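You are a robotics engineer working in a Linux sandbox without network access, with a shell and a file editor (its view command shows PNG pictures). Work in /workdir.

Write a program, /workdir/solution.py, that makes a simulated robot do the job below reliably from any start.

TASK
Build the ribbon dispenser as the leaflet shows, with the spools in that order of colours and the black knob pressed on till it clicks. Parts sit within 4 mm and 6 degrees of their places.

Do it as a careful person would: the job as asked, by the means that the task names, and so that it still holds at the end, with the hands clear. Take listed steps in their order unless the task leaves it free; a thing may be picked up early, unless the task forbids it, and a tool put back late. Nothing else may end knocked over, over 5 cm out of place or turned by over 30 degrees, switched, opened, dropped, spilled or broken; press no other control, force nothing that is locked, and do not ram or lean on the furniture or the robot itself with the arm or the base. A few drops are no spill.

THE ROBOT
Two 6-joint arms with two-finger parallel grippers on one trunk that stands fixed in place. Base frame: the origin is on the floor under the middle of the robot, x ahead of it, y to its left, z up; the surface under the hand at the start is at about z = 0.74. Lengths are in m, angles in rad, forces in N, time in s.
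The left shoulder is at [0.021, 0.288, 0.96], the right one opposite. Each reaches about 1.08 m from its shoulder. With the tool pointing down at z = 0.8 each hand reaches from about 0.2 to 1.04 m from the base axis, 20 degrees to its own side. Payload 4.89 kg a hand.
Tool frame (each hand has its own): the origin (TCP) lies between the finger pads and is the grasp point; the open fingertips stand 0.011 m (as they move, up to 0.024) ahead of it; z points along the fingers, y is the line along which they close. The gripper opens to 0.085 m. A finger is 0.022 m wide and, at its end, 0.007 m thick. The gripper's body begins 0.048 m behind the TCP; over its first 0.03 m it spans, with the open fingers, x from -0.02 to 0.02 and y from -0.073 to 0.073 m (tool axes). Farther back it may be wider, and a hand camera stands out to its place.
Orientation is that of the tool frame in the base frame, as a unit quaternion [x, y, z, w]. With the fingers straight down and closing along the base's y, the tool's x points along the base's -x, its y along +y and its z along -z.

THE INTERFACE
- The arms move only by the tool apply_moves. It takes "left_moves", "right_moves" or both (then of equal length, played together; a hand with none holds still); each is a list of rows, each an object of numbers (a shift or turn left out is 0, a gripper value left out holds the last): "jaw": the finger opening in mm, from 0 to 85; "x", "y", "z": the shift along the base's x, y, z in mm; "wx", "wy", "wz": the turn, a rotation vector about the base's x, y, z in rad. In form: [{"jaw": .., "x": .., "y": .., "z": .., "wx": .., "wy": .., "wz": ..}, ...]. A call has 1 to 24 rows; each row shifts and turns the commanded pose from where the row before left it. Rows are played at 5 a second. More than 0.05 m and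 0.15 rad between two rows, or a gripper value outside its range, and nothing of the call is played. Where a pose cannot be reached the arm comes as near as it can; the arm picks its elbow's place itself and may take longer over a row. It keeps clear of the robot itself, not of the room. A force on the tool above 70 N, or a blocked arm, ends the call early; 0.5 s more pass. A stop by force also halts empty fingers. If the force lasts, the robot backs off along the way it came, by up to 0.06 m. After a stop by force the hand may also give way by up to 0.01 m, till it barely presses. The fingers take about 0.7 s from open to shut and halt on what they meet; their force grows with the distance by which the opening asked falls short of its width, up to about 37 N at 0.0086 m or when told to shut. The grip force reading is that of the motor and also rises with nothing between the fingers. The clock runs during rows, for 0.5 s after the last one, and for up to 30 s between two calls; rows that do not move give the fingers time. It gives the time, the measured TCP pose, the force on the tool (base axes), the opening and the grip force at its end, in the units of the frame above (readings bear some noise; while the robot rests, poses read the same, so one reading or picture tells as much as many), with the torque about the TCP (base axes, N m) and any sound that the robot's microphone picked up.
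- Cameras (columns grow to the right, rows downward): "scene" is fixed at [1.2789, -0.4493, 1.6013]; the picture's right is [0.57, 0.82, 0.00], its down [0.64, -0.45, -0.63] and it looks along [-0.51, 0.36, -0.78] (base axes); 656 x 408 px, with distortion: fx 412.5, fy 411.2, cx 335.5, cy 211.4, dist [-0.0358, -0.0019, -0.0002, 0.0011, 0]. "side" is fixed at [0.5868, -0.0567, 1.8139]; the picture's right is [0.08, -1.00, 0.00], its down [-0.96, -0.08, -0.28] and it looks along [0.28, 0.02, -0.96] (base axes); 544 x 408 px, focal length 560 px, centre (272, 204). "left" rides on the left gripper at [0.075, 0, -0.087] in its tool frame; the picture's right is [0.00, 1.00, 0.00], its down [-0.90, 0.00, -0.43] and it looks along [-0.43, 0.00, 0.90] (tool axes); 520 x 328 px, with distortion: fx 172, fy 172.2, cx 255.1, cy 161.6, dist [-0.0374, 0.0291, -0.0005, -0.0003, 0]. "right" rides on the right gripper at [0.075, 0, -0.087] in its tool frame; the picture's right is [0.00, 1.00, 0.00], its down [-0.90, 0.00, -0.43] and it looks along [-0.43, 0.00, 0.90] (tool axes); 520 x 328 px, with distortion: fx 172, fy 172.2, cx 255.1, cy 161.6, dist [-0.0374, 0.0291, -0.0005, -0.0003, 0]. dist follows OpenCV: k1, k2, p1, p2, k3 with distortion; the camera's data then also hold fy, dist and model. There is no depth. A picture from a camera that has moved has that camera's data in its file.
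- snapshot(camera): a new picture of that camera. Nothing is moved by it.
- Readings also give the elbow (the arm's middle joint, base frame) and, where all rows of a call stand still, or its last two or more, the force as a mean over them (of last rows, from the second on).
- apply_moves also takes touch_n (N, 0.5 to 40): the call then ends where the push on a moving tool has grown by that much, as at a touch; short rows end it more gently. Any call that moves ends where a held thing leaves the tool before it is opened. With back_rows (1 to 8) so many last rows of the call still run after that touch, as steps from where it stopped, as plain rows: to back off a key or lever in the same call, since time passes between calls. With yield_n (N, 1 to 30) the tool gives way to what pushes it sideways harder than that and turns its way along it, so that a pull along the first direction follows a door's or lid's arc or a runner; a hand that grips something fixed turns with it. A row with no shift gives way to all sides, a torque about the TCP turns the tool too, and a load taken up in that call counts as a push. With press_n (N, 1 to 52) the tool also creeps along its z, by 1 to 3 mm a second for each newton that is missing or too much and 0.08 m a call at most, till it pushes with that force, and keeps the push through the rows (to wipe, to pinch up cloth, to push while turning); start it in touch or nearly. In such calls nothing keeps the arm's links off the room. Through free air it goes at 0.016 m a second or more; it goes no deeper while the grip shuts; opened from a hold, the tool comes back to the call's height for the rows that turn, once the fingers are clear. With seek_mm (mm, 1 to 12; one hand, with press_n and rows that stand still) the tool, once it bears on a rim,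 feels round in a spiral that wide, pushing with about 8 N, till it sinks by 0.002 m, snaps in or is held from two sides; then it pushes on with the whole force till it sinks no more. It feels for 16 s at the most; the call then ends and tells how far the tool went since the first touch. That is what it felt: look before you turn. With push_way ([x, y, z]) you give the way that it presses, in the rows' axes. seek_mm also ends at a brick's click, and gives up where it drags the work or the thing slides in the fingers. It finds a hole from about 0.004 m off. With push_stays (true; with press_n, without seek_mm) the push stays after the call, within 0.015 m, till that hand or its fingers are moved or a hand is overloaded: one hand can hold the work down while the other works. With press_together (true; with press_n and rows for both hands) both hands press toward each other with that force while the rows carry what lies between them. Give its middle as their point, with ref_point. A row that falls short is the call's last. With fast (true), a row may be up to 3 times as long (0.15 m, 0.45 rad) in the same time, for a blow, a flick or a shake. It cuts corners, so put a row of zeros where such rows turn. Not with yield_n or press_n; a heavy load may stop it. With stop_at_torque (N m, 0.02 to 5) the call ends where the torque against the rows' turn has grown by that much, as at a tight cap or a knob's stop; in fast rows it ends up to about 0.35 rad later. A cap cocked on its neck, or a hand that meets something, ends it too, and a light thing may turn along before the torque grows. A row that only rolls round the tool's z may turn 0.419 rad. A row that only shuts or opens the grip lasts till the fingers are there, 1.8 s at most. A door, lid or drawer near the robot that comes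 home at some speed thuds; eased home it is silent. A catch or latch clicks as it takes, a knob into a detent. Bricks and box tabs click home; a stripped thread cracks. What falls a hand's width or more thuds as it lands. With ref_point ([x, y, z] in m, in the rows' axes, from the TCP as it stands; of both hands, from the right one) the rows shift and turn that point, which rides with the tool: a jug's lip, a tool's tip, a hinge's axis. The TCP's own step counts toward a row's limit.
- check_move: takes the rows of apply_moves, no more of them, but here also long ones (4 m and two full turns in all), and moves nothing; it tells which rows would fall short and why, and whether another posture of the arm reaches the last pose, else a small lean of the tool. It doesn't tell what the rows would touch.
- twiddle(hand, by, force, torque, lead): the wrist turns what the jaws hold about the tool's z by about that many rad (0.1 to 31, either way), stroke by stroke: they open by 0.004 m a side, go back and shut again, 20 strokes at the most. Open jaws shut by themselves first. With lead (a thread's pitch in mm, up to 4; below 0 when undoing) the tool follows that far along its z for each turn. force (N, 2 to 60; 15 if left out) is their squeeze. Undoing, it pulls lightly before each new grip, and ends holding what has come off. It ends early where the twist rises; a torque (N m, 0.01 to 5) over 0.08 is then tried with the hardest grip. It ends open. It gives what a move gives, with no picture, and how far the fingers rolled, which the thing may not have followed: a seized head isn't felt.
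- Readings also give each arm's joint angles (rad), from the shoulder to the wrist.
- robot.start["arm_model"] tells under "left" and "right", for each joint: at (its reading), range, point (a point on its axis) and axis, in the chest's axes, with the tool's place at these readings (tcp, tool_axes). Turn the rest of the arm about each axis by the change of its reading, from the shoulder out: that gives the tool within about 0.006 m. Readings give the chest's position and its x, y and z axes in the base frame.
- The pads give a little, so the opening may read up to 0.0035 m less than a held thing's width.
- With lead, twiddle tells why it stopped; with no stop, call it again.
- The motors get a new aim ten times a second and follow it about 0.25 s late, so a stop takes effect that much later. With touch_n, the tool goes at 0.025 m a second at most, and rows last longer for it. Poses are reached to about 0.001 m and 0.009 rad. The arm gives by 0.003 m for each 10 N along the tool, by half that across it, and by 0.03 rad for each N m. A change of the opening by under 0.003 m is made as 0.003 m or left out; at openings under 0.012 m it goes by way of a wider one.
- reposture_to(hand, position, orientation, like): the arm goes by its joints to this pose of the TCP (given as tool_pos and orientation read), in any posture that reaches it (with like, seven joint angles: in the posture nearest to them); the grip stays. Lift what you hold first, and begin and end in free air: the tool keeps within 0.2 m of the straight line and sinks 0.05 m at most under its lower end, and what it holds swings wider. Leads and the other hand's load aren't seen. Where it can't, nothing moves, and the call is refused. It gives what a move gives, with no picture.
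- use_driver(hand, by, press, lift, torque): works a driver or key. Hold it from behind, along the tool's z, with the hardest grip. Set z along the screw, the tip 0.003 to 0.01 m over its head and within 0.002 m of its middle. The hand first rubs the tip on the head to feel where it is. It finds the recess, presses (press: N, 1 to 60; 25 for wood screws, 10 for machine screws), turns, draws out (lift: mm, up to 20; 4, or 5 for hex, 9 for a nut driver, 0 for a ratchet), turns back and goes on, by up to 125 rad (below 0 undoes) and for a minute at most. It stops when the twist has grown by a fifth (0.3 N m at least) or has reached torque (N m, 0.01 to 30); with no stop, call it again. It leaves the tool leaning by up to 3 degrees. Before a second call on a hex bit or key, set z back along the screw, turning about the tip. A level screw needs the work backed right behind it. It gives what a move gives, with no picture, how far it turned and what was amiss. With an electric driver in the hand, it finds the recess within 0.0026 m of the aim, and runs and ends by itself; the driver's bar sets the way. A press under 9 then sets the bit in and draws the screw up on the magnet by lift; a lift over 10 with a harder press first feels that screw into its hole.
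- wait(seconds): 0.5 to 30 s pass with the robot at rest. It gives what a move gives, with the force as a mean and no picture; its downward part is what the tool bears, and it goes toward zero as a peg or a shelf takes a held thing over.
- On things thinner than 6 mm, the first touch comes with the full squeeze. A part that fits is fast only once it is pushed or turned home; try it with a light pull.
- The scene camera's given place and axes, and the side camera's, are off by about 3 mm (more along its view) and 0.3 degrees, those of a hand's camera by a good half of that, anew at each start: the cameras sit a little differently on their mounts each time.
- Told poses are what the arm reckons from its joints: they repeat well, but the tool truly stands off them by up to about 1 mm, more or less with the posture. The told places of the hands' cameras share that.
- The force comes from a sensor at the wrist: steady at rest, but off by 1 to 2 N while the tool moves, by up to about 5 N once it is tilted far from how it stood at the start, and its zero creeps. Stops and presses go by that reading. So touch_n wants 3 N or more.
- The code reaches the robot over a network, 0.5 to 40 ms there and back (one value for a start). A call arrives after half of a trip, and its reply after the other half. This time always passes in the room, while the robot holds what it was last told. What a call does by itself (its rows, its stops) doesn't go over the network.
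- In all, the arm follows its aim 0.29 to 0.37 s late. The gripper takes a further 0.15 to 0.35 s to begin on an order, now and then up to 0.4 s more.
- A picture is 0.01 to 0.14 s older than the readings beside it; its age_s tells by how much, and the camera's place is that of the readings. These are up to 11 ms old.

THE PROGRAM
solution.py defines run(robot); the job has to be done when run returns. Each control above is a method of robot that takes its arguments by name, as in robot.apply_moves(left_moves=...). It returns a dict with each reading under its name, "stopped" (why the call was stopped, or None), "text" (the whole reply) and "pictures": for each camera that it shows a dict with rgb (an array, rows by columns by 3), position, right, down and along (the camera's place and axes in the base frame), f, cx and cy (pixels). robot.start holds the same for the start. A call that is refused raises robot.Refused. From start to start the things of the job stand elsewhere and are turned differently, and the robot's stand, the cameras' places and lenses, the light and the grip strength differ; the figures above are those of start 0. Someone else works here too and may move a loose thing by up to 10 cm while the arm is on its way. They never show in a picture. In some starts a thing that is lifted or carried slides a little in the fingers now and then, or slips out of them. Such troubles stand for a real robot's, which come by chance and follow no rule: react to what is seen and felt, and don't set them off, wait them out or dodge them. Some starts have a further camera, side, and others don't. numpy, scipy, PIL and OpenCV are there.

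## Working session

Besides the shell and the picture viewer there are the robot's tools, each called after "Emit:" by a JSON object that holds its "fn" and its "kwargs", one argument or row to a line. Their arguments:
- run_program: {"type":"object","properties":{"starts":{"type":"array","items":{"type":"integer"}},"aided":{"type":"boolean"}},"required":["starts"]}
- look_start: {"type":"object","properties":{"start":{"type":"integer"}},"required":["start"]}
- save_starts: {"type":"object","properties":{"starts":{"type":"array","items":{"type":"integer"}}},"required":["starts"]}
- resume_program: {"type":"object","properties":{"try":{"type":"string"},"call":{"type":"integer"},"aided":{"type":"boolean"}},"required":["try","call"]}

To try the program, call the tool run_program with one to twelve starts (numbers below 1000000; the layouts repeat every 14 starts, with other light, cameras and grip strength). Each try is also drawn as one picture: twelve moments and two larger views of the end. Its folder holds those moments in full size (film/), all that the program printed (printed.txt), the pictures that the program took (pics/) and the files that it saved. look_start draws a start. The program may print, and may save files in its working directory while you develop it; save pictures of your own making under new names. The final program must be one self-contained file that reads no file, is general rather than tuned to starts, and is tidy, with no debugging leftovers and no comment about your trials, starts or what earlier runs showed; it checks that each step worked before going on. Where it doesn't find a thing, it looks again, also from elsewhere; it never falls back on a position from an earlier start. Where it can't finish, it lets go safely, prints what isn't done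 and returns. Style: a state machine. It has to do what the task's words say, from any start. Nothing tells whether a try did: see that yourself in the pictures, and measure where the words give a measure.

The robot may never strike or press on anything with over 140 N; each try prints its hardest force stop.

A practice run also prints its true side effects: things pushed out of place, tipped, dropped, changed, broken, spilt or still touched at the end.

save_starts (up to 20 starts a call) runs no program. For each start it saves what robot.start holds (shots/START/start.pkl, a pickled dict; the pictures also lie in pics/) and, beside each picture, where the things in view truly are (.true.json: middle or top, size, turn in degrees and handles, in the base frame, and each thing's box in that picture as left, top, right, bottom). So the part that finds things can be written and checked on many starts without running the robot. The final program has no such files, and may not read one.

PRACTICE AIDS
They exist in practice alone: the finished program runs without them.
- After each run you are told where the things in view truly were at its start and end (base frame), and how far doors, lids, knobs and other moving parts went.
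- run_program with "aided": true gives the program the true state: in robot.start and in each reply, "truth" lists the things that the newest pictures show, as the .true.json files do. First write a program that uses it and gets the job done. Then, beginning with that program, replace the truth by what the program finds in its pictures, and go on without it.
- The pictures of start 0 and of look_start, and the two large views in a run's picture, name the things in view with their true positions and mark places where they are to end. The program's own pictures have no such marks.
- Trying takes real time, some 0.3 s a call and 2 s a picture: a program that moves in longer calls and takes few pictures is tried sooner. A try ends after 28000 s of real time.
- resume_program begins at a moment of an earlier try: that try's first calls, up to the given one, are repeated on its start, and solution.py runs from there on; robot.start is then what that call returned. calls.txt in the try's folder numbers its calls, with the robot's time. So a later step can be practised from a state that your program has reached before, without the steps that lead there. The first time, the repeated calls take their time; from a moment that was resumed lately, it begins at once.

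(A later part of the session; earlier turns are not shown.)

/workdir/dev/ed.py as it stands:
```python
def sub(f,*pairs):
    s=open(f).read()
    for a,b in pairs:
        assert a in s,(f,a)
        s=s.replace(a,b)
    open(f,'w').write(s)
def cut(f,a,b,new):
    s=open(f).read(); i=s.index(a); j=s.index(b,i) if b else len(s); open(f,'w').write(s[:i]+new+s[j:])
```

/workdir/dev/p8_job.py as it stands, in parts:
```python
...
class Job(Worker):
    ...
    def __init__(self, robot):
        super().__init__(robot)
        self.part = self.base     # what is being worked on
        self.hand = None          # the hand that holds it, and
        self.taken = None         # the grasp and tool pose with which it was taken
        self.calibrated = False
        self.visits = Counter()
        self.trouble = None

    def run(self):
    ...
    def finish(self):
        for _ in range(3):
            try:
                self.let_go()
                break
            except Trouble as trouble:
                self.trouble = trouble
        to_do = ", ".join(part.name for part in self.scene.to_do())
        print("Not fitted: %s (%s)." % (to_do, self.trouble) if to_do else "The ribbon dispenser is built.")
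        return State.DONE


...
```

```bash
cd /workdir/dev; ./py /tmp/b7.py /tmp/all_pre.py 0 023_start131 021_start78; grep -v settle ../runs/023_start131/notes.txt | sed -n 1,32p | cut -c1-130; cat /tmp/b7_a.txt | tail -1
```

```text
023_start131 bas:1 che:-- che:-- spo:-- spo:-- spo:-- spo:-- spo:-- spi:-- kno:-- bar:-- 4s
021_start78 bas:0 che:60 che:0 spo:0 spo:0 spo:0 spo:0 spo:0 spi:0 kno:0 bar:?? 30s
0/1 == START base #0
0/1 wall -578.0
0/1 == SURVEY base #1
19/8   found base s0.84 w0.74 t1.0 n2348 at [836.8  30.2 761.6] v7
19/11   found leaflet s0.76 w0.63 t0.9 n778 at [1022.1   -7.6  744.4] v7
19/11 == NEXT base #17
19/11 == SET_BASE base #17
19/12 base path (765, 10) (765, 10) 15 16 0
19/12 choose 10 left
36/12 base s0.94 w0.87 n937 at [838.4  31.8 759. ] v8 d [ 1.6  1.6 -2.6] [ 0.1 -0.3 -0.4]
38/12 base s0.52 w0.28 n974 at [838.4  31.8 759. ] v9 d [-0.  0.  0.] [ 0.  -0.2  0. ]
38/12 TROUBLE the base is not where it was
38/12 == RECOVER base #22
43/12 == SURVEY base #24
58/12 confirm base s0.06 w0.01 t0.3 n99 at [838.9  32.  759.7] v16 d [0.5 0.2 0.7] [-0.   0.  -1.5]
58/12 confirm leaflet s0.78 w0.54 t1.0 n480 at [1021.1   -7.   744. ] v15 d [-1.   0.7 -0.5] [-0.2 -0.2 -0.3]
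58/17   found base s0.86 w0.85 t1.0 n1181 at [758.5  25.8 761.3] v16
58/17 == NEXT base #39
58/17 == SET_BASE base #39
58/18 base path (765, -10) (765, 0) 221 20 2
58/18 choose 10 right
68/18 base s0.93 w0.84 n931 at [760.9  25.9 760.1] v17 d [ 2.3  0.2 -1.2] [-0.  -0.2  0.3]
69/18 base s0.93 w0.89 n1765 at [760.8  25.9 760.3] v18 d [-0.1  0.   0.2] [-0.  -0.3 -0. ]
76/18 closed base 48.1 [ 0.9 -0.3  0.7] [-0.4 -0.3  0.4] lean 0
82/18 == NEXT base #51
82/18 == CALIBRATE base #51
98/19 calibrate s0.89 w0.83 n4630 at [766.7  -1.9 758.4] v19 d [ 0.6 -1.2 -1.7] [ 0.1 -0.1 -0.5] [-0.3  0.7  1.2] [-3.6  2.1  0.2]
115/19 calibrate s0.90 w0.85 n4666 at [766.7  -0.8 759.6] v24 d [-0.   1.1  1.2] [ 0.1 -0.   0.2] [ 1.4 -1.3  0.3] [-4.2 -1.6  3.7
115/19 == NEXT base #73
115/20 == READ_LEAFLET base #73
123/21 confirm leaflet s0.81 w0.69 t1.0 n695 at [1021.8   -7.3  743.1] v30 d [ 0.7 -0.3 -0.9] [ 0.   0.1 -0.2]
123/21 bands [42.3 42.5] [-69.9  -8.7] [  20.3 -112.6] [44.3  5.6] [102.7  -8.9] 0.12
023_start128 bas:0 che:0 che:0 spo:0 spo:-- spo:0 spo:-- spo:0 spi:0 kno:0 bar:0 44s
```

Emit:
{"fn": "run_program", "kwargs": {
  "starts": [162,4,1086,1056,1059,1089]
}}

```text
start 162: the program ran to its end; ended at 938 s after 577 calls; force stops 0; side effects: none; picture: runs/039_start162/film.png
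truly, at the start (base frame, m): dispenser base middle [0.79, 0.012, 0.755], turned -41.0 degrees; purple satin spool middle [0.76, 0.345, 0.757], turned -90.0 degrees; teal satin spool middle [0.85, 0.168, 0.755], turned -139.0 degrees; yellow satin spool middle [0.775, 0.417, 0.757], turned 10.0 degrees; pink satin spool middle [0.759, 0.237, 0.757], turned -157.0 degrees; red satin spool middle [0.873, 0.282, 0.757], turned -86.0 degrees; beech cheek middle [0.85, -0.178, 0.777], turned -91.0 degrees; beech cheek middle [0.849, -0.238, 0.777], turned -91.0 degrees; spindle middle [0.768, -0.257, 0.76], turned -1.0 degrees; brass guide bar middle [0.714, -0.256, 0.76], turned 179.0 degrees; end knob middle [0.893, -0.358, 0.756], turned 138.0 degrees; spool board middle [0.802, 0.303, 0.743], turned -90.0 degrees; frame board middle [0.799, -0.262, 0.749], turned -91.0 degrees
truly, at the end (base frame, m): dispenser base middle [0.766, 0.005, 0.755], turned -90.0 degrees; purple satin spool middle [0.782, 0.057, 0.785], turned 0.0 degrees; teal satin spool middle [0.782, 0.031, 0.786], turned -179.0 degrees; yellow satin spool middle [0.784, 0.005, 0.785], turned -180.0 degrees; pink satin spool middle [0.782, -0.021, 0.785], turned -180.0 degrees; red satin spool middle [0.784, -0.047, 0.785], turned -180.0 degrees; beech cheek middle [0.767, 0.075, 0.777], turned -90.0 degrees; beech cheek middle [0.767, -0.065, 0.777], turned -90.0 degrees; spindle middle [0.782, 0.004, 0.785], turned 0.0 degrees; brass guide bar middle [0.736, 0.005, 0.778], turned 0.0 degrees; end knob middle [0.782, 0.092, 0.785], turned 0.0 degrees
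318/70 TROUBLE the spool 2 is not where it was
The ribbon dispenser is built.

start 4: the program ran to its end; ended at 946 s after 565 calls; force stops 0; side effects: none; picture: runs/039_start4/film.png
truly, at the start (base frame, m): dispenser base middle [0.824, -0.044, 0.755], turned 18.0 degrees; purple satin spool middle [0.773, 0.291, 0.757], turned -93.0 degrees; teal satin spool middle [0.845, 0.148, 0.757], turned 97.0 degrees; yellow satin spool middle [0.828, 0.36, 0.757], turned 15.0 degrees; pink satin spool middle [0.723, 0.177, 0.757], turned -179.0 degrees; red satin spool middle [0.919, 0.265, 0.754], turned -60.0 degrees; beech cheek middle [0.844, -0.237, 0.777], turned -100.0 degrees; beech cheek middle [0.834, -0.296, 0.777], turned -100.0 degrees; spindle middle [0.751, -0.302, 0.76], turned -10.0 degrees; brass guide bar middle [0.697, -0.292, 0.76], turned 170.0 degrees; end knob middle [0.866, -0.352, 0.756], turned -134.0 degrees; frame board middle [0.78, -0.312, 0.749], turned -100.0 degrees; spool board middle [0.812, 0.247, 0.743], turned -93.0 degrees
truly, at the end (base frame, m): dispenser base middle [0.766, -0.028, 0.755], turned -90.0 degrees; purple satin spool middle [0.783, 0.025, 0.785], turned 0.0 degrees; teal satin spool middle [0.782, -0.002, 0.786], turned -180.0 degrees; yellow satin spool middle [0.782, -0.028, 0.786], turned -180.0 degrees; pink satin spool middle [0.784, -0.054, 0.786], turned 0.0 degrees; red satin spool middle [0.783, -0.08, 0.785], turned -180.0 degrees; beech cheek middle [0.766, 0.042, 0.777], turned -90.0 degrees; beech cheek middle [0.767, -0.098, 0.777], turned -90.0 degrees; spindle middle [0.783, -0.028, 0.785], turned 0.0 degrees; brass guide bar middle [0.736, -0.028, 0.778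], turned 0.0 degrees; end knob middle [0.782, 0.06, 0.785], turned 0.0 degrees
66/15 TROUBLE the base is not where it was left
The ribbon dispenser is built.

start 1086: the program ran to its end; ended at 1453 s after 714 calls; force stops 0; side effects: disp guide on the floor; picture: runs/039_start1086/film.png
truly, at the start (base frame, m): dispenser base middle [0.79, 0.012, 0.755], turned -41.0 degrees; purple satin spool middle [0.76, 0.345, 0.757], turned -90.0 degrees; teal satin spool middle [0.85, 0.168, 0.755], turned -139.0 degrees; yellow satin spool middle [0.775, 0.417, 0.757], turned 10.0 degrees; pink satin spool middle [0.759, 0.237, 0.757], turned -157.0 degrees; red satin spool middle [0.873, 0.282, 0.757], turned -86.0 degrees; beech cheek middle [0.85, -0.178, 0.777], turned -91.0 degrees; beech cheek middle [0.849, -0.238, 0.777], turned -91.0 degrees; spindle middle [0.768, -0.257, 0.76], turned -1.0 degrees; brass guide bar middle [0.714, -0.256, 0.76], turned 179.0 degrees; end knob middle [0.893, -0.358, 0.756], turned 138.0 degrees; spool board middle [0.802, 0.303, 0.743], turned -90.0 degrees; frame board middle [0.799, -0.262, 0.749], turned -91.0 degrees
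truly, at the end (base frame, m): dispenser base middle [0.766, 0.002, 0.755], turned -89.0 degrees; purple satin spool middle [0.782, 0.054, 0.785], turned 0.0 degrees; teal satin spool middle [0.782, 0.028, 0.786], turned 1.0 degrees; yellow satin spool middle [0.783, 0.002, 0.786], turned -180.0 degrees; pink satin spool middle [0.783, -0.024, 0.785], turned -179.0 degrees; red satin spool middle [0.783, -0.05, 0.786], turned 0.0 degrees; beech cheek middle [0.766, 0.072, 0.777], turned -89.0 degrees; beech cheek middle [0.768, -0.068, 0.777], turned -90.0 degrees; spindle middle [0.783, 0.001, 0.785], turned 1.0 degrees; brass guide bar middle [-1.046, -0.135, 0.009], turned -4.0 degrees; end knob middle [0.782, 0.089, 0.785], turned 1.0 degrees; frame board middle [0.797, -0.263, 0.749], turned -91.0 degrees; leaflet middle [1.102, 0.052, 0.873], turned -99.0 degrees
697/128 TROUBLE right hand: the knob has slipped out
857/167 TROUBLE right hand: the guide bar has slipped out
929/273 TROUBLE no way to take the guide bar
1040/329 TROUBLE the guide bar is not where it was
1098/405 TROUBLE the guide bar is not where it was
1185/474 TROUBLE the guide bar is not where it was
1280/555 TROUBLE no way to take the guide bar
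1365/624 TROUBLE the guide bar is not where it was
1453/702 TROUBLE the guide bar is not where it was
dev limit

start 1056: the program ran to its end; ended at 836 s after 531 calls; force stops 0; side effects: none; picture: runs/039_start1056/film.png
truly, at the start (base frame, m): dispenser base middle [0.887, -0.028, 0.755], turned -30.0 degrees; purple satin spool middle [0.815, 0.358, 0.757], turned -118.0 degrees; teal satin spool middle [0.896, 0.151, 0.754], turned -92.0 degrees; yellow satin spool middle [0.899, 0.379, 0.757], turned -87.0 degrees; pink satin spool middle [0.8, 0.145, 0.754], turned 27.0 degrees; red satin spool middle [0.952, 0.299, 0.755], turned 167.0 degrees; beech cheek middle [0.913, -0.189, 0.777], turned -87.0 degrees; beech cheek middle [0.916, -0.249, 0.777], turned -87.0 degrees; spindle middle [0.836, -0.273, 0.76], turned 3.0 degrees; brass guide bar middle [0.782, -0.275, 0.76], turned -177.0 degrees; end knob middle [0.72, -0.26, 0.75], turned 65.0 degrees; frame board middle [0.867, -0.276, 0.749], turned -87.0 degrees
truly, at the end (base frame, m): dispenser base middle [0.767, -0.021, 0.755], turned -90.0 degrees; purple satin spool middle [0.783, 0.031, 0.785], turned 0.0 degrees; teal satin spool middle [0.785, 0.005, 0.785], turned 0.0 degrees; yellow satin spool middle [0.785, -0.021, 0.785], turned -180.0 degrees; pink satin spool middle [0.783, -0.047, 0.785], turned -180.0 degrees; red satin spool middle [0.783, -0.073, 0.786], turned 0.0 degrees; beech cheek middle [0.767, 0.049, 0.777], turned -89.0 degrees; beech cheek middle [0.769, -0.091, 0.777], turned -90.0 degrees; spindle middle [0.784, -0.022, 0.785], turned 1.0 degrees; brass guide bar middle [0.738, -0.021, 0.778], turned 1.0 degrees; end knob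 middle [0.783, 0.066, 0.785], turned -179.0 degrees
The ribbon dispenser is built.

start 1059: the program ran to its end; ended at 938 s after 570 calls; force stops 0; side effects: none; picture: runs/039_start1059/film.png
truly, at the start (base frame, m): dispenser base middle [0.905, -0.067, 0.755], turned -25.0 degrees; purple satin spool middle [0.825, 0.303, 0.757], turned 30.0 degrees; teal satin spool middle [0.818, 0.207, 0.757], turned 45.0 degrees; yellow satin spool middle [0.93, 0.368, 0.757], turned 149.0 degrees; pink satin spool middle [0.768, 0.08, 0.751], turned -169.0 degrees; red satin spool middle [0.954, 0.267, 0.754], turned -176.0 degrees; beech cheek middle [0.904, -0.234, 0.777], turned -94.0 degrees; beech cheek middle [0.899, -0.294, 0.777], turned -94.0 degrees; spindle middle [0.817, -0.308, 0.76], turned -4.0 degrees; brass guide bar middle [0.763, -0.304, 0.76], turned 176.0 degrees; end knob middle [1.042, -0.305, 0.75], turned -82.0 degrees; spool board middle [0.852, 0.253, 0.743], turned -90.0 degrees
truly, at the end (base frame, m): dispenser base middle [0.765, -0.07, 0.755], turned -91.0 degrees; purple satin spool middle [0.782, -0.018, 0.786], turned -1.0 degrees; teal satin spool middle [0.782, -0.044, 0.786], turned -1.0 degrees; yellow satin spool middle [0.781, -0.07, 0.785], turned -1.0 degrees; pink satin spool middle [0.781, -0.096, 0.786], turned 179.0 degrees; red satin spool middle [0.781, -0.122, 0.786], turned -1.0 degrees; beech cheek middle [0.767, 0.0, 0.777], turned -91.0 degrees; beech cheek middle [0.765, -0.14, 0.777], turned -91.0 degrees; spindle middle [0.782, -0.071, 0.785], turned -1.0 degrees; brass guide bar middle [0.736, -0.069, 0.778], turned -1.0 degrees; end knob middle [0.783, 0.017, 0.785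], turned -1.0 degrees
41/15 TROUBLE the base is not where it was
The ribbon dispenser is built.

start 1089: the program ran to its end; ended at 876 s after 550 calls; force stops 0; side effects: none; picture: runs/039_start1089/film.png
truly, at the start (base frame, m): dispenser base middle [0.859, -0.024, 0.755], turned 40.0 degrees; purple satin spool middle [0.831, 0.299, 0.757], turned -92.0 degrees; teal satin spool middle [0.911, 0.171, 0.757], turned -92.0 degrees; yellow satin spool middle [0.917, 0.338, 0.757], turned -92.0 degrees; pink satin spool middle [0.829, 0.215, 0.757], turned -92.0 degrees; red satin spool middle [0.945, 0.258, 0.757], turned 37.0 degrees; beech cheek middle [0.907, -0.232, 0.777], turned -90.0 degrees; beech cheek middle [0.907, -0.292, 0.777], turned -90.0 degrees; spindle middle [0.826, -0.312, 0.76], turned 0.0 degrees; brass guide bar middle [0.772, -0.312, 0.76], turned -180.0 degrees; end knob middle [0.709, -0.275, 0.75], turned -95.0 degrees; spool board middle [0.872, 0.256, 0.743], turned -92.0 degrees; frame board middle [0.857, -0.317, 0.749], turned -90.0 degrees
truly, at the end (base frame, m): dispenser base middle [0.764, -0.033, 0.755], turned -90.0 degrees; purple satin spool middle [0.78, 0.019, 0.786], turned 0.0 degrees; teal satin spool middle [0.781, -0.007, 0.785], turned 0.0 degrees; yellow satin spool middle [0.78, -0.033, 0.786], turned 0.0 degrees; pink satin spool middle [0.781, -0.059, 0.785], turned 1.0 degrees; red satin spool middle [0.78, -0.085, 0.785], turned -180.0 degrees; beech cheek middle [0.765, -0.103, 0.777], turned -90.0 degrees; beech cheek middle [0.765, 0.037, 0.777], turned -90.0 degrees; spindle middle [0.781, -0.033, 0.785], turned 0.0 degrees; brass guide bar middle [0.734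, -0.034, 0.778], turned 0.0 degrees; end knob middle [0.781, 0.055, 0.785], turned 0.0 degrees
The ribbon dispenser is built.
```

```bash
cd /workdir/dev; grep -v settle ../runs/039_start1086/notes.txt | awk -F/ '$1>=825 && $1<1110' | cut -c1-170; ./py /tmp/b7.py /tmp/all_pre.py 0 023_start128
```

```text
830/163 == CHECK knob #517
830/164 base s0.69 w0.63 n1309 at [766.3  -0.3 757.4] v156 d [ 0.3 -1.6 -0.5] [-0.   0.1 -0.1]
830/166 base s0.50 w0.42 n647 at [765.6   4.1 759.1] v157 d [-0.7  4.4  1.8] [ 0.  -0.2  0. ]
830/166 == NEXT knob #519
830/166 == INSPECT guide bar #519
844/167 confirm guide bar s0.84 w0.82 t1.0 n644 at [ 712.4 -257.1  759.1] v160 d [-0.6 -0.5 -1. ] [-0.4  9.9 -0.3]
844/167 == TAKE guide bar #526
844/167 choose fit right
846/167 guide bar s0.64 w0.54 n168 at [ 712.1 -256.7  759.1] v161 d [-0.4  0.4  0. ] [ 0.5 -0.  -0.1]
848/167 guide bar s0.75 w0.67 n388 at [ 712.2 -256.9  759.1] v162 d [ 0.1 -0.2 -0. ] [ 0.3 -0.  -0.1]
854/167 closed guide bar 11.5 [ 0.   0.5 -0.8] [-1.3  0.4  0.6] lean 1
855/167 == FIT guide bar #536
855/167    ! ['stopped in row 6 (right hand): the held thing left the tool; the commanded pose is now the measured one']
857/167 TROUBLE right hand: the guide bar has slipped out
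857/167 == RECOVER guide bar #537
857/167    ! ['heard: thud']
862/167 == SURVEY guide bar #539
883/170 confirm base s0.59 w0.52 t0.8 n3057 at [765.5   0.9 758.9] v169 d [-0.7  1.2  1.5] [0.3 0.2 0.2]
883/170 confirm guide bar s0.14 w0.06 t0.4 n84 at [ 722.2 -166.2  836.3] v169 d [ 1.9 -3.2 -0.3] [ 4.1 -0.1  2.5]
883/194   found guide bar s0.45 w0.39 t0.8 n260 at [701.9  -6.3 823.8] v169
883/195 == AUDIT guide bar #554
918/197 confirm base s0.69 w0.65 t0.8 n4183 at [765.8   1.6 759. ] v172 d [0.3 0.7 0.1] [-0.4 -0.1 -0.1]
918/197 == NEXT guide bar #560
918/197 == INSPECT guide bar #560
929/197 confirm guide bar s0.26 w0.18 t0.8 n195 at [704.7  -5.3 819.7] v175 d [ 2.8  1.  -4.1] [ 0.5 -0.9 -1.7]
929/252   found guide bar s0.60 w0.45 t1.0 n228 at [757.5 -12.7 762.7] v175
929/252 == TAKE guide bar #566
929/273 TROUBLE no way to take the guide bar
929/273 == RECOVER guide bar #566
962/273 == SURVEY guide bar #567
980/275 confirm base s0.67 w0.65 t0.8 n2987 at [765.7   1.5 759.2] v182 d [-0.2 -0.1  0.2] [-0.7 -0.1 -0.4]
980/275 confirm guide bar s0.73 w0.38 t1.0 n109 at [758.2 -15.2 761.4] v182 d [ 0.7 -2.5 -1.2] [8.7 0.1 2.7]
980/276 == AUDIT guide bar #582
992/278 confirm base s0.71 w0.66 t0.9 n4283 at [766.1   1.5 759.1] v185 d [ 0.4  0.  -0.2] [0.6 0.1 0.4]
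992/278 == NEXT guide bar #588
992/278 == INSPECT guide bar #588
1003/279 confirm guide bar s0.48 w0.30 t1.0 n113 at [760.9 -14.5 755.9] v188 d [ 2.7  0.7 -5.5] [ 2.5 -0.3  2.8]
1003/329   found guide bar s0.47 w0.37 t0.9 n239 at [578.7 281.  747.4] v188
1003/329 == TAKE guide bar #594
1003/329 choose fit left
1040/329 guide bar s0.35 w0.13 n88 at [577.1 285.  747.4] v189 d [-1.6  4.   0. ] [-1.   0.   0.8]
1040/329 TROUBLE the guide bar is not where it was
1040/329 == RECOVER guide bar #597
1045/329 == SURVEY guide bar #599
1061/331 confirm base s0.63 w0.57 t0.8 n3509 at [765.5   1.3 758.8] v196 d [-0.6 -0.3 -0.2] [-0.2 -0.6 -0.1]
1061/331 confirm guide bar s0.35 w0.16 t1.0 n119 at [578.9 279.4 746.7] v192 d [ 0.2 -1.6 -0.7] [ 0.9 -0.   0.1]
1061/360 == NEXT guide bar #614
1061/360 == INSPECT guide bar #614
1098/360 confirm guide bar s0.19 w0.09 t0.4 n143 at [ 721.4 -162.7  837.9] v199 d [1.2 0.3 1.3] [-0.5  0.  -0.1]
1098/405 TROUBLE the guide bar is not where it was
1098/405 == RECOVER guide bar #620
023_start128 bas:0 che:0 che:0 spo:0 spo:-- spo:0 spo:-- spo:0 spi:0 kno:0 bar:0 64s
```

View /workdir/runs/039_start1086/film.png

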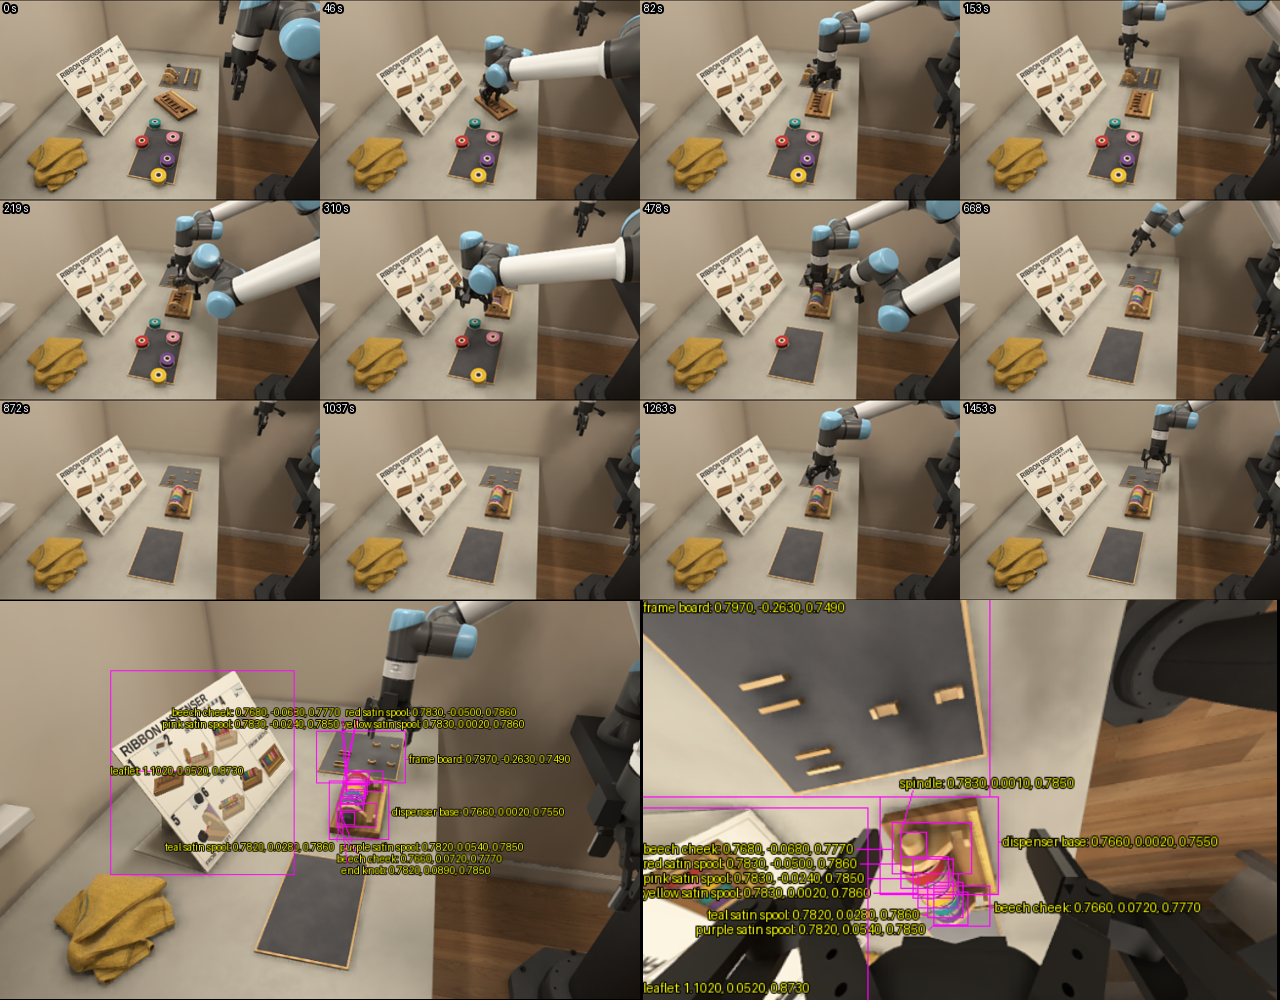

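```bash
cd /workdir/dev; cat > /tmp/ed97.py <<'E'
from ed import *
sub('p8_job.py',('''        self.trouble = None
''','''        self.trouble = "none"
'''),('''        print("Not fitted: %s (%s)." % (to_do, self.trouble) if to_do else "The ribbon dispenser is built.")''',
'''        print("Not fitted: %s. Last trouble: %s." % (to_do, self.trouble) if to_do
              else "The ribbon dispenser is built.")'''))
E
./py /tmp/ed97.py; cat final.sh; ./final.sh; cp ../solution.py old/final_e.py; cd ..; wc -l solution.py; awk 'length>120' solution.py | wc -l; grep -n "note\|open(\|pickle\|truth\|\.views" solution.py; python3 -m pyflakes solution.py 2>&1 | head; diff dev/old/final_d.py solution.py
```

```text
#!/bin/bash
# builds the clean solution.py
cd /workdir/dev; ./mk.sh e7.py
python3 - <<'P'
import re
s=open('/workdir/dev/all.py').read()
s=''.join(l for l in s.splitlines(True) if not re.match(r'\s*(note\(|self\.views=views)',l)).rstrip()+'\n'
assert 'note(' not in s
compile(s,'solution','exec')
open('/workdir/solution.py','w').write(s)
P
wc /workdir/solution.py
  1969  12437 100459 /workdir/solution.py
1969 solution.py
0
1349:        def is_open(hand, grasp, way):
1497:            if floor < ground + 0.8 or (best and cost > best[0]) or not is_open(hand, grasp):
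python3.13: No module named pyflakes
293a294
>     """Its edges are the outlines of the boldest pictures, which show even where the paper glares."""
297,301c298,304
<     shape.loop([on_leaflet(*at) for at in ((106, 40), (197, 40), (197, 94), (106, 94))])
<     shape.loop([on_leaflet(*at) for at in ((-210, 2), (210, 2), (210, 300), (-210, 300))])
<     shape.edge(on_leaflet(-202, 143), on_leaflet(202, 143))
<     for right in (-101.3, 0, 101.3):
<         shape.edge(on_leaflet(right, 10), on_leaflet(right, 275))
---
>     from_above = ((105.5, 39.5), (196.5, 39.5), (196.5, 93.7), (105.5, 93.7))
>     bare_base = ((-198, 196), (-198, 188), (-130, 169.3), (-107.7, 190), (-107.7, 196), (-176, 215))
>     finished = ((4, 70), (4, 63.7), (73, 44.7), (95.3, 65.7), (95.3, 71), (80, 87), (29, 100))
>     for outline in (from_above, bare_base, finished):
>         shape.loop([on_leaflet(*at) for at in outline])
>     for knob in ((-167.3, 62.7), (-117.7, 126.7)):
>         shape.ring(on_leaflet(*knob), np.cross(X, on_leaflet(0, 1)), 12)
689,690c692,693
<         if stopped or "press_n" in options:
<             self.aim, self.pressed = self.tool, not stopped
---
>         if stopped or "press_n" in options:      # both hands go on from where they stand
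>             self.aim, self.other.aim, self.pressed = self.tool, self.other.tool, not stopped
717,718c720,722
<     def go(self, *goals, step=40, jaw=None, touch=None):
<         """Moves through the poses. With touch (N) it tells whether something stopped it; else a stop is trouble."""
---
>     def go(self, *goals, step=40, jaw=None, touch=None, rest=False):
>         """Moves through the poses, and may rest there so that a picture finds it still.
>         With touch (N) it tells whether something stopped it; else a stop is trouble."""
727a732
>         rows += [{}] * rest
768c773,774
<     return (vivid > 0.16) & (hue > 28) & (hue < (100 if kind == "bar" else 78))
---
>     yellowish = (kind == "bar") | (light > -0.22)      # brass, and wood whose red is lost in glare
>     return (vivid > 0.16) & (hue > 28) & (hue < np.where(yellowish, 100, 78))
778c784
<         "cheek": ([Z, X, -X, Y, -Y, -Z], 6, (0, BOARD)),
---
>         "cheek": ([Z, X, -X, Y, -Y], 6, (0, BOARD)),
804c810,811
<     nearest, farthest = (900, 1300) if kind == "leaflet" else (table_front(views) + 50 * (kind == "base"), 1150)
---
>     inset = {"base": 50, "cheek": 18}.get(kind, 0)      # the floor beyond the table's edge is wooden too
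>     nearest, farthest = (900, 1300) if kind == "leaflet" else (table_front(views) + inset, 1150)
901,902c908,909
<         share, weakest = {"leaflet": (0.4, 0.22), "bar": (0.42, 0.3)}.get(kind, (0.5, 0.3))
<         self.sound = self.count > 50 and self.share > share and self.weakest > weakest and self.tint > 0.5
---
>         share = 0.42 if kind in ("leaflet", "bar") else 0.5
>         self.sound = self.count > 50 and self.share > share and self.weakest > 0.3 and self.tint > 0.5
1545c1552
<         hand.go(*way, goal, step=30 if hand.held else 45, jaw=jaw)
---
>         hand.go(*way, goal, step=30 if hand.held else 45, jaw=jaw, rest=True)
1596c1603
<                 hand.go(backed(part.pose @ tool, 32), jaw=grasp.opening)
---
>                 hand.go(backed(part.pose @ tool, 32), jaw=grasp.opening, rest=True)
1678c1685
<         self.travel(hand.other, self.plan.watch_pose(hand.other, point, azimuth, busy), jaw=85)
---
>         self.watch(hand.other, point, azimuth, busy)
1680c1687,1690
<     def aim_at(self, hand, offset, lead, axes, within=0.3):
---
>     def watch(self, hand, point, azimuth, busy):
>         self.travel(hand, self.plan.watch_pose(hand, point, azimuth, busy), jaw=85)
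> 
>     def aim_at(self, hand, offset, lead, axes, within=0.3, more_views=()):
1682c1692
<         self.scene.track_held(hand, self.both_views(hand), 0.45)
---
>         self.scene.track_held(hand, [*more_views, *self.both_views(hand)], 0.45)
1730,1731c1740,1741
<         """Slides the spindle in from the right, lets it settle in the bores and pushes it home by its end.
<         The left hand's fingers back the base."""
---
>         """Eases the spindle in from the right, lets it settle in the bores and pushes it home by its end.
>         The left hand sees its aim from two sides, and then backs the base."""
1733,1734c1743,1746
<         for _ in range(2):
<             seat = self.aim_at(hand, 172 * self.base.pose[:3, 0] + 0.4 * Z, -90 * Z, (1, 0, 1))
---
>         self.aim_at(hand, 172 * self.base.pose[:3, 0], -90 * Z, (1, 0, 1))
>         from_front = self.both_views(hand)[1:]
>         self.watch(hand.other, AXLE + 90 * X, 90, [hand.tool])
>         seat = self.aim_at(hand, 172 * self.base.pose[:3, 0] + 0.2 * Z, -90 * Z, (1, 0, 1), more_views=from_front)
1737c1749,1750
<         threaded = self.push_home(hand, shifted(seat, LAST_PUSH * along), -along, (6, 8, 8))
---
>         met_rim = hand.go(shifted(hand.aim, -23 * along), step=1, touch=6)
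>         threaded = not met_rim and self.push_home(hand, shifted(seat, LAST_PUSH * along), -along, (6, 8, 8))
1794c1807
<         self.trouble = None
---
>         self.trouble = "none"
1950c1963,1964
<         print("Not fitted: %s (%s)." % (to_do, self.trouble) if to_do else "The ribbon dispenser is built.")
---
>         print("Not fitted: %s. Last trouble: %s." % (to_do, self.trouble) if to_do
>               else "The ribbon dispenser is built.")
```

```bash
cd /workdir; sed -n 1,60p solution.py; sed -n '/^# -* *.*\(arm\|hand\)/,/^# -* finding things/p' solution.py | head -170
```

```text
"""Builds the ribbon dispenser from its kit, as the leaflet shows.

The hand cameras find the parts by fitting their edge models. The base is slid to where both hands reach it and
serves to calibrate the cameras. Each part is then taken, passed on or turned over if need be, measured in the
fingers, fitted by touch and checked by sight. Job is the state machine. Lengths are in mm.
"""
from collections import Counter
from copy import copy
from enum import Enum
from functools import cached_property, lru_cache, partial
from itertools import combinations, islice, product

import cv2
import numpy as np
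from scipy.linalg import eigvalsh
from scipy.optimize import linear_sum_assignment
from scipy.spatial import ConvexHull
from scipy.spatial.transform import Rotation

X, Y, Z = np.eye(3)
rad = np.radians
DOWN = np.diag([-1.0, 1.0, -1.0])


# ---------------------------------------------------------------- poses (4 x 4, lengths in mm)

def unit(v):
    return np.asarray(v, float) / max(np.linalg.norm(v), 1e-9)


def turn(vector):
    return cv2.Rodrigues(np.asarray(vector, float))[0]


def turn_of(matrix):
    return cv2.Rodrigues(np.ascontiguousarray(matrix[:3, :3]))[0][:, 0]


def pose(place=(0, 0, 0), axes=np.eye(3)):
    out = np.eye(4)
    out[:3, :3], out[:3, 3] = axes, place
    return out


def inv(T):
    return pose(-T[:3, :3].T @ T[:3, 3], T[:3, :3].T)


def carry(T, points):
    return np.asarray(points, float) @ T[:3, :3].T + T[:3, 3]


def shifted(T, by):
    return pose(T[:3, 3] + by, T[:3, :3])


def frame_zy(z, y):
    """Axes with this z, and y as near to the given one as can be."""
    z = unit(z)
    x = unit(np.cross(y, z))
# ---------------------------------------------------------------- the arms

class Trouble(Exception):
    """A step did not come off; the state machine looks again and retries."""


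class Hand:
    """One arm: its readings, its kinematics and its moves."""

    def __init__(self, rig, name):
        self.rig, self.name = rig, name
        start = rig.reading
        model, real = start["arm_model"][name], [0, 1, 3, 4, 5, 6]
        chest = pose(np.array(start["chest position"]) * 1e3, np.array(start["chest axes"]).T)
        self.rest = np.array(model["at"])[real]
        self.limits = np.array(model["range"])[real]
        self.pivots = carry(chest, np.array(model["point"])[real] * 1e3)
        self.axes = np.array([unit(chest[:3, :3] @ a) for a in np.array(model["axis"])[real]])
        tool_axes = Rotation.from_matrix(np.array(model["tool_axes"]).T).as_matrix()
        self.rest_tool = chest @ pose(np.array(model["tcp"]) * 1e3, tool_axes)
        self.side = np.sign(self.pivots[0, 1])
        self.mount = np.eye(4)
        self.aim = self.tool
        self.pressed = False      # after a press the aim lies somewhat off the tool, till it moves freely again
        self.held = self.grip = self.other = None
        self.slipped = False
        self.wall = -np.inf       # the y that no part of the arm may pass

    @property
    def tool(self):
        reading = self.rig.reading
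        return pose(np.array(reading[self.name + "_tool_pos"]) * 1e3,
                    Rotation.from_quat(reading[self.name + "_orientation"]).as_matrix())

    @property
    def width(self):
        return self.rig.reading[self.name + "_grip_width"] * 1e3

    @property
    def force(self):
        return np.array(self.rig.reading[self.name + "_contact_force"])

    def outward(self, point):
        """The level direction from the shoulder to the point."""
        return heading(bearing(point - self.pivots[0]))

    def forward(self, joints):
        """The tool's pose, and each joint's point and axis, at these angles."""
        T, points, axes = np.eye(4), [], []
        for point, axis, angle in zip(self.pivots, self.axes, joints - self.rest):
            points.append(carry(T, point))
            axes.append(T[:3, :3] @ axis)
            R = turn(axis * angle)
            T = T @ pose(point - R @ point, R)
        return T @ self.rest_tool, np.array(points), np.array(axes)

    def solve(self, goal):
        """Joint angles for the pose in the arm's usual posture, and whether they reach it."""
        joints = self.rest.copy()
        for _ in range(40):
            T, points, axes = self.forward(joints)
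            miss = np.r_[(goal[:3, 3] - T[:3, 3]) / 300, turn_of(goal @ inv(T))]
            if np.abs(miss).max() < 1e-4:
                break
            roll = miss[3:] @ axes[5]
            if abs(roll) > 0.5:
                joints[5] += roll
                continue
            J = np.hstack([np.cross(axes, T[:3, 3] - points) / 300, axes]).T
            step = J.T @ np.linalg.solve(J @ J.T + 1e-4 * np.eye(6), miss)
            joints += step * min(1, 0.4 / np.abs(step).max())
            joints[2], joints[4] = max(joints[2], 0.05), np.clip(joints[4], 0.05, 3.0)
        joints[5] = wrap(joints[5])
        return joints, np.abs(miss).max() < 1e-3

    def reaches(self, *goals):
        for goal in goals:
            joints, solved = self.solve(goal)
            inside = (joints > self.limits[:, 0] + 0.15).all() and (joints < self.limits[:, 1] - 0.15).all()
            rightmost = min(self.forward(joints)[1][2:, 1].min() - 55, carry(goal, gripper_cloud(85))[:, 1].min())
            if not (solved and inside and rightmost > self.wall and joints[2] > 0.3 and 0.25 < joints[4] < 2.8):
                return False
        return True

    def play(self, rows, **options):
        """Plays rows, and tells why they were stopped, if they were."""
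        self.rig.call("apply_moves", **{self.name + "_moves": rows}, **options)
        stopped = self.rig.reading["stopped"]
        if "out of reach" in self.rig.reading["text"]:
            stopped = "out of reach"
        if self.held and (self.width < 5 or "left the tool" in (stopped or "")):
            stopped, self.slipped = "the %s has slipped out" % self.held.name, True
        if stopped or "press_n" in options:      # both hands go on from where they stand
            self.aim, self.other.aim, self.pressed = self.tool, self.other.tool, not stopped
            return stopped
        for row in rows:
            shift, spin = ([row.get(k, 0.0) for k in keys] for keys in ("xyz", ("wx", "wy", "wz")))
            self.aim = pose(self.aim[:3, 3] + shift, turn(spin) @ self.aim[:3, :3])
        return None

    def rows_to(self, goal, step):
        """A straight line for the tool; its turn follows the joints, so that the wrist stays in its range."""
        first, last = self.solve(self.aim)[0], self.solve(goal)[0]
        by_joints = gap(self.aim, goal)[1] > 0.5 or abs(last[5] - first[5]) > 1
        spin = turn_of(goal @ inv(self.aim))
        count = max(1, int(np.ceil(max(gap(self.aim, goal)[0] / step, np.linalg.norm(spin) / 0.14))))
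        while True:
            shares = np.arange(1, count) / count
            between = [self.forward(first + s * (last - first))[0][:3, :3] if by_joints
                       else turn(s * spin) @ self.aim[:3, :3] for s in shares]
            chain = [self.aim[:3, :3]] + between + [goal[:3, :3]]
            spins = [turn_of(b @ a.T) for a, b in zip(chain, chain[1:])]
            if max(map(np.linalg.norm, spins)) < 0.145:
                break
            count += 1
            if count > 90:
                raise Trouble("no way for the %s hand to turn" % self.name)
        shift = (goal[:3, 3] - self.aim[:3, 3]) / count
        return [dict(zip(("x", "y", "z", "wx", "wy", "wz"), map(float, np.r_[shift, w]))) for w in spins]

    def go(self, *goals, step=40, jaw=None, touch=None, rest=False):
        """Moves through the poses, and may rest there so that a picture finds it still.
        With touch (N) it tells whether something stopped it; else a stop is trouble."""
        rows, start = [], self.aim
        try:
            for goal in goals:
                rows += self.rows_to(goal, step)
                self.aim = goal
        finally:
            self.aim = start
        if jaw is not None:
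            rows[0]["jaw"] = float(jaw)
        rows += [{}] * rest
        for first in range(0, len(rows), 24):
            stopped = self.play(rows[first:first + 24], **({"touch_n": touch} if touch else {}))
            if stopped and touch and "as much as was asked" in stopped:
                return True
            if stopped:
                raise Trouble("%s hand: %s" % (self.name, stopped))
        if self.pressed and np.linalg.norm(self.force) < 3:
            self.aim, self.pressed = self.tool, False
        return False

    def settle(self, goal, point=(0, 0, 0), axes=(1, 1, 1), within=0.3):
        """Trims a move in free air until, along these axes, this point of the tool is where the goal has it."""
        for _ in range(6):
            miss = (carry(goal, point) - carry(self.tool, point)) * axes
            if np.linalg.norm(miss) < within:
                break
            self.go(shifted(self.aim, 0.6 * miss))

    def jaw(self, width):
        self.play([{"jaw": float(width)}])


# ---------------------------------------------------------------- finding things
# Where the hands look over the table from: x, distance from the wall, z and lean.
SURVEY_POSES = {"left": ((740, 960, 960, 2), (880, 880, 940, 10), (750, 710, 960, 5)),
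                "right": ((740, 200, 960, 2), (900, 200, 940, 12), (860, 470, 930, 25), (740, 440, 960, 2))}


class Job(Worker):
    """Each state is a method that returns the next state. Trouble leads to RECOVER, and from there to a new SURVEY."""

    def __init__(self, robot):
        super().__init__(robot)
        self.part = self.base     # what is being worked on
        self.hand = None          # the hand that holds it, and
        self.taken = None         # the grasp and tool pose with which it was taken
        self.calibrated = False
```

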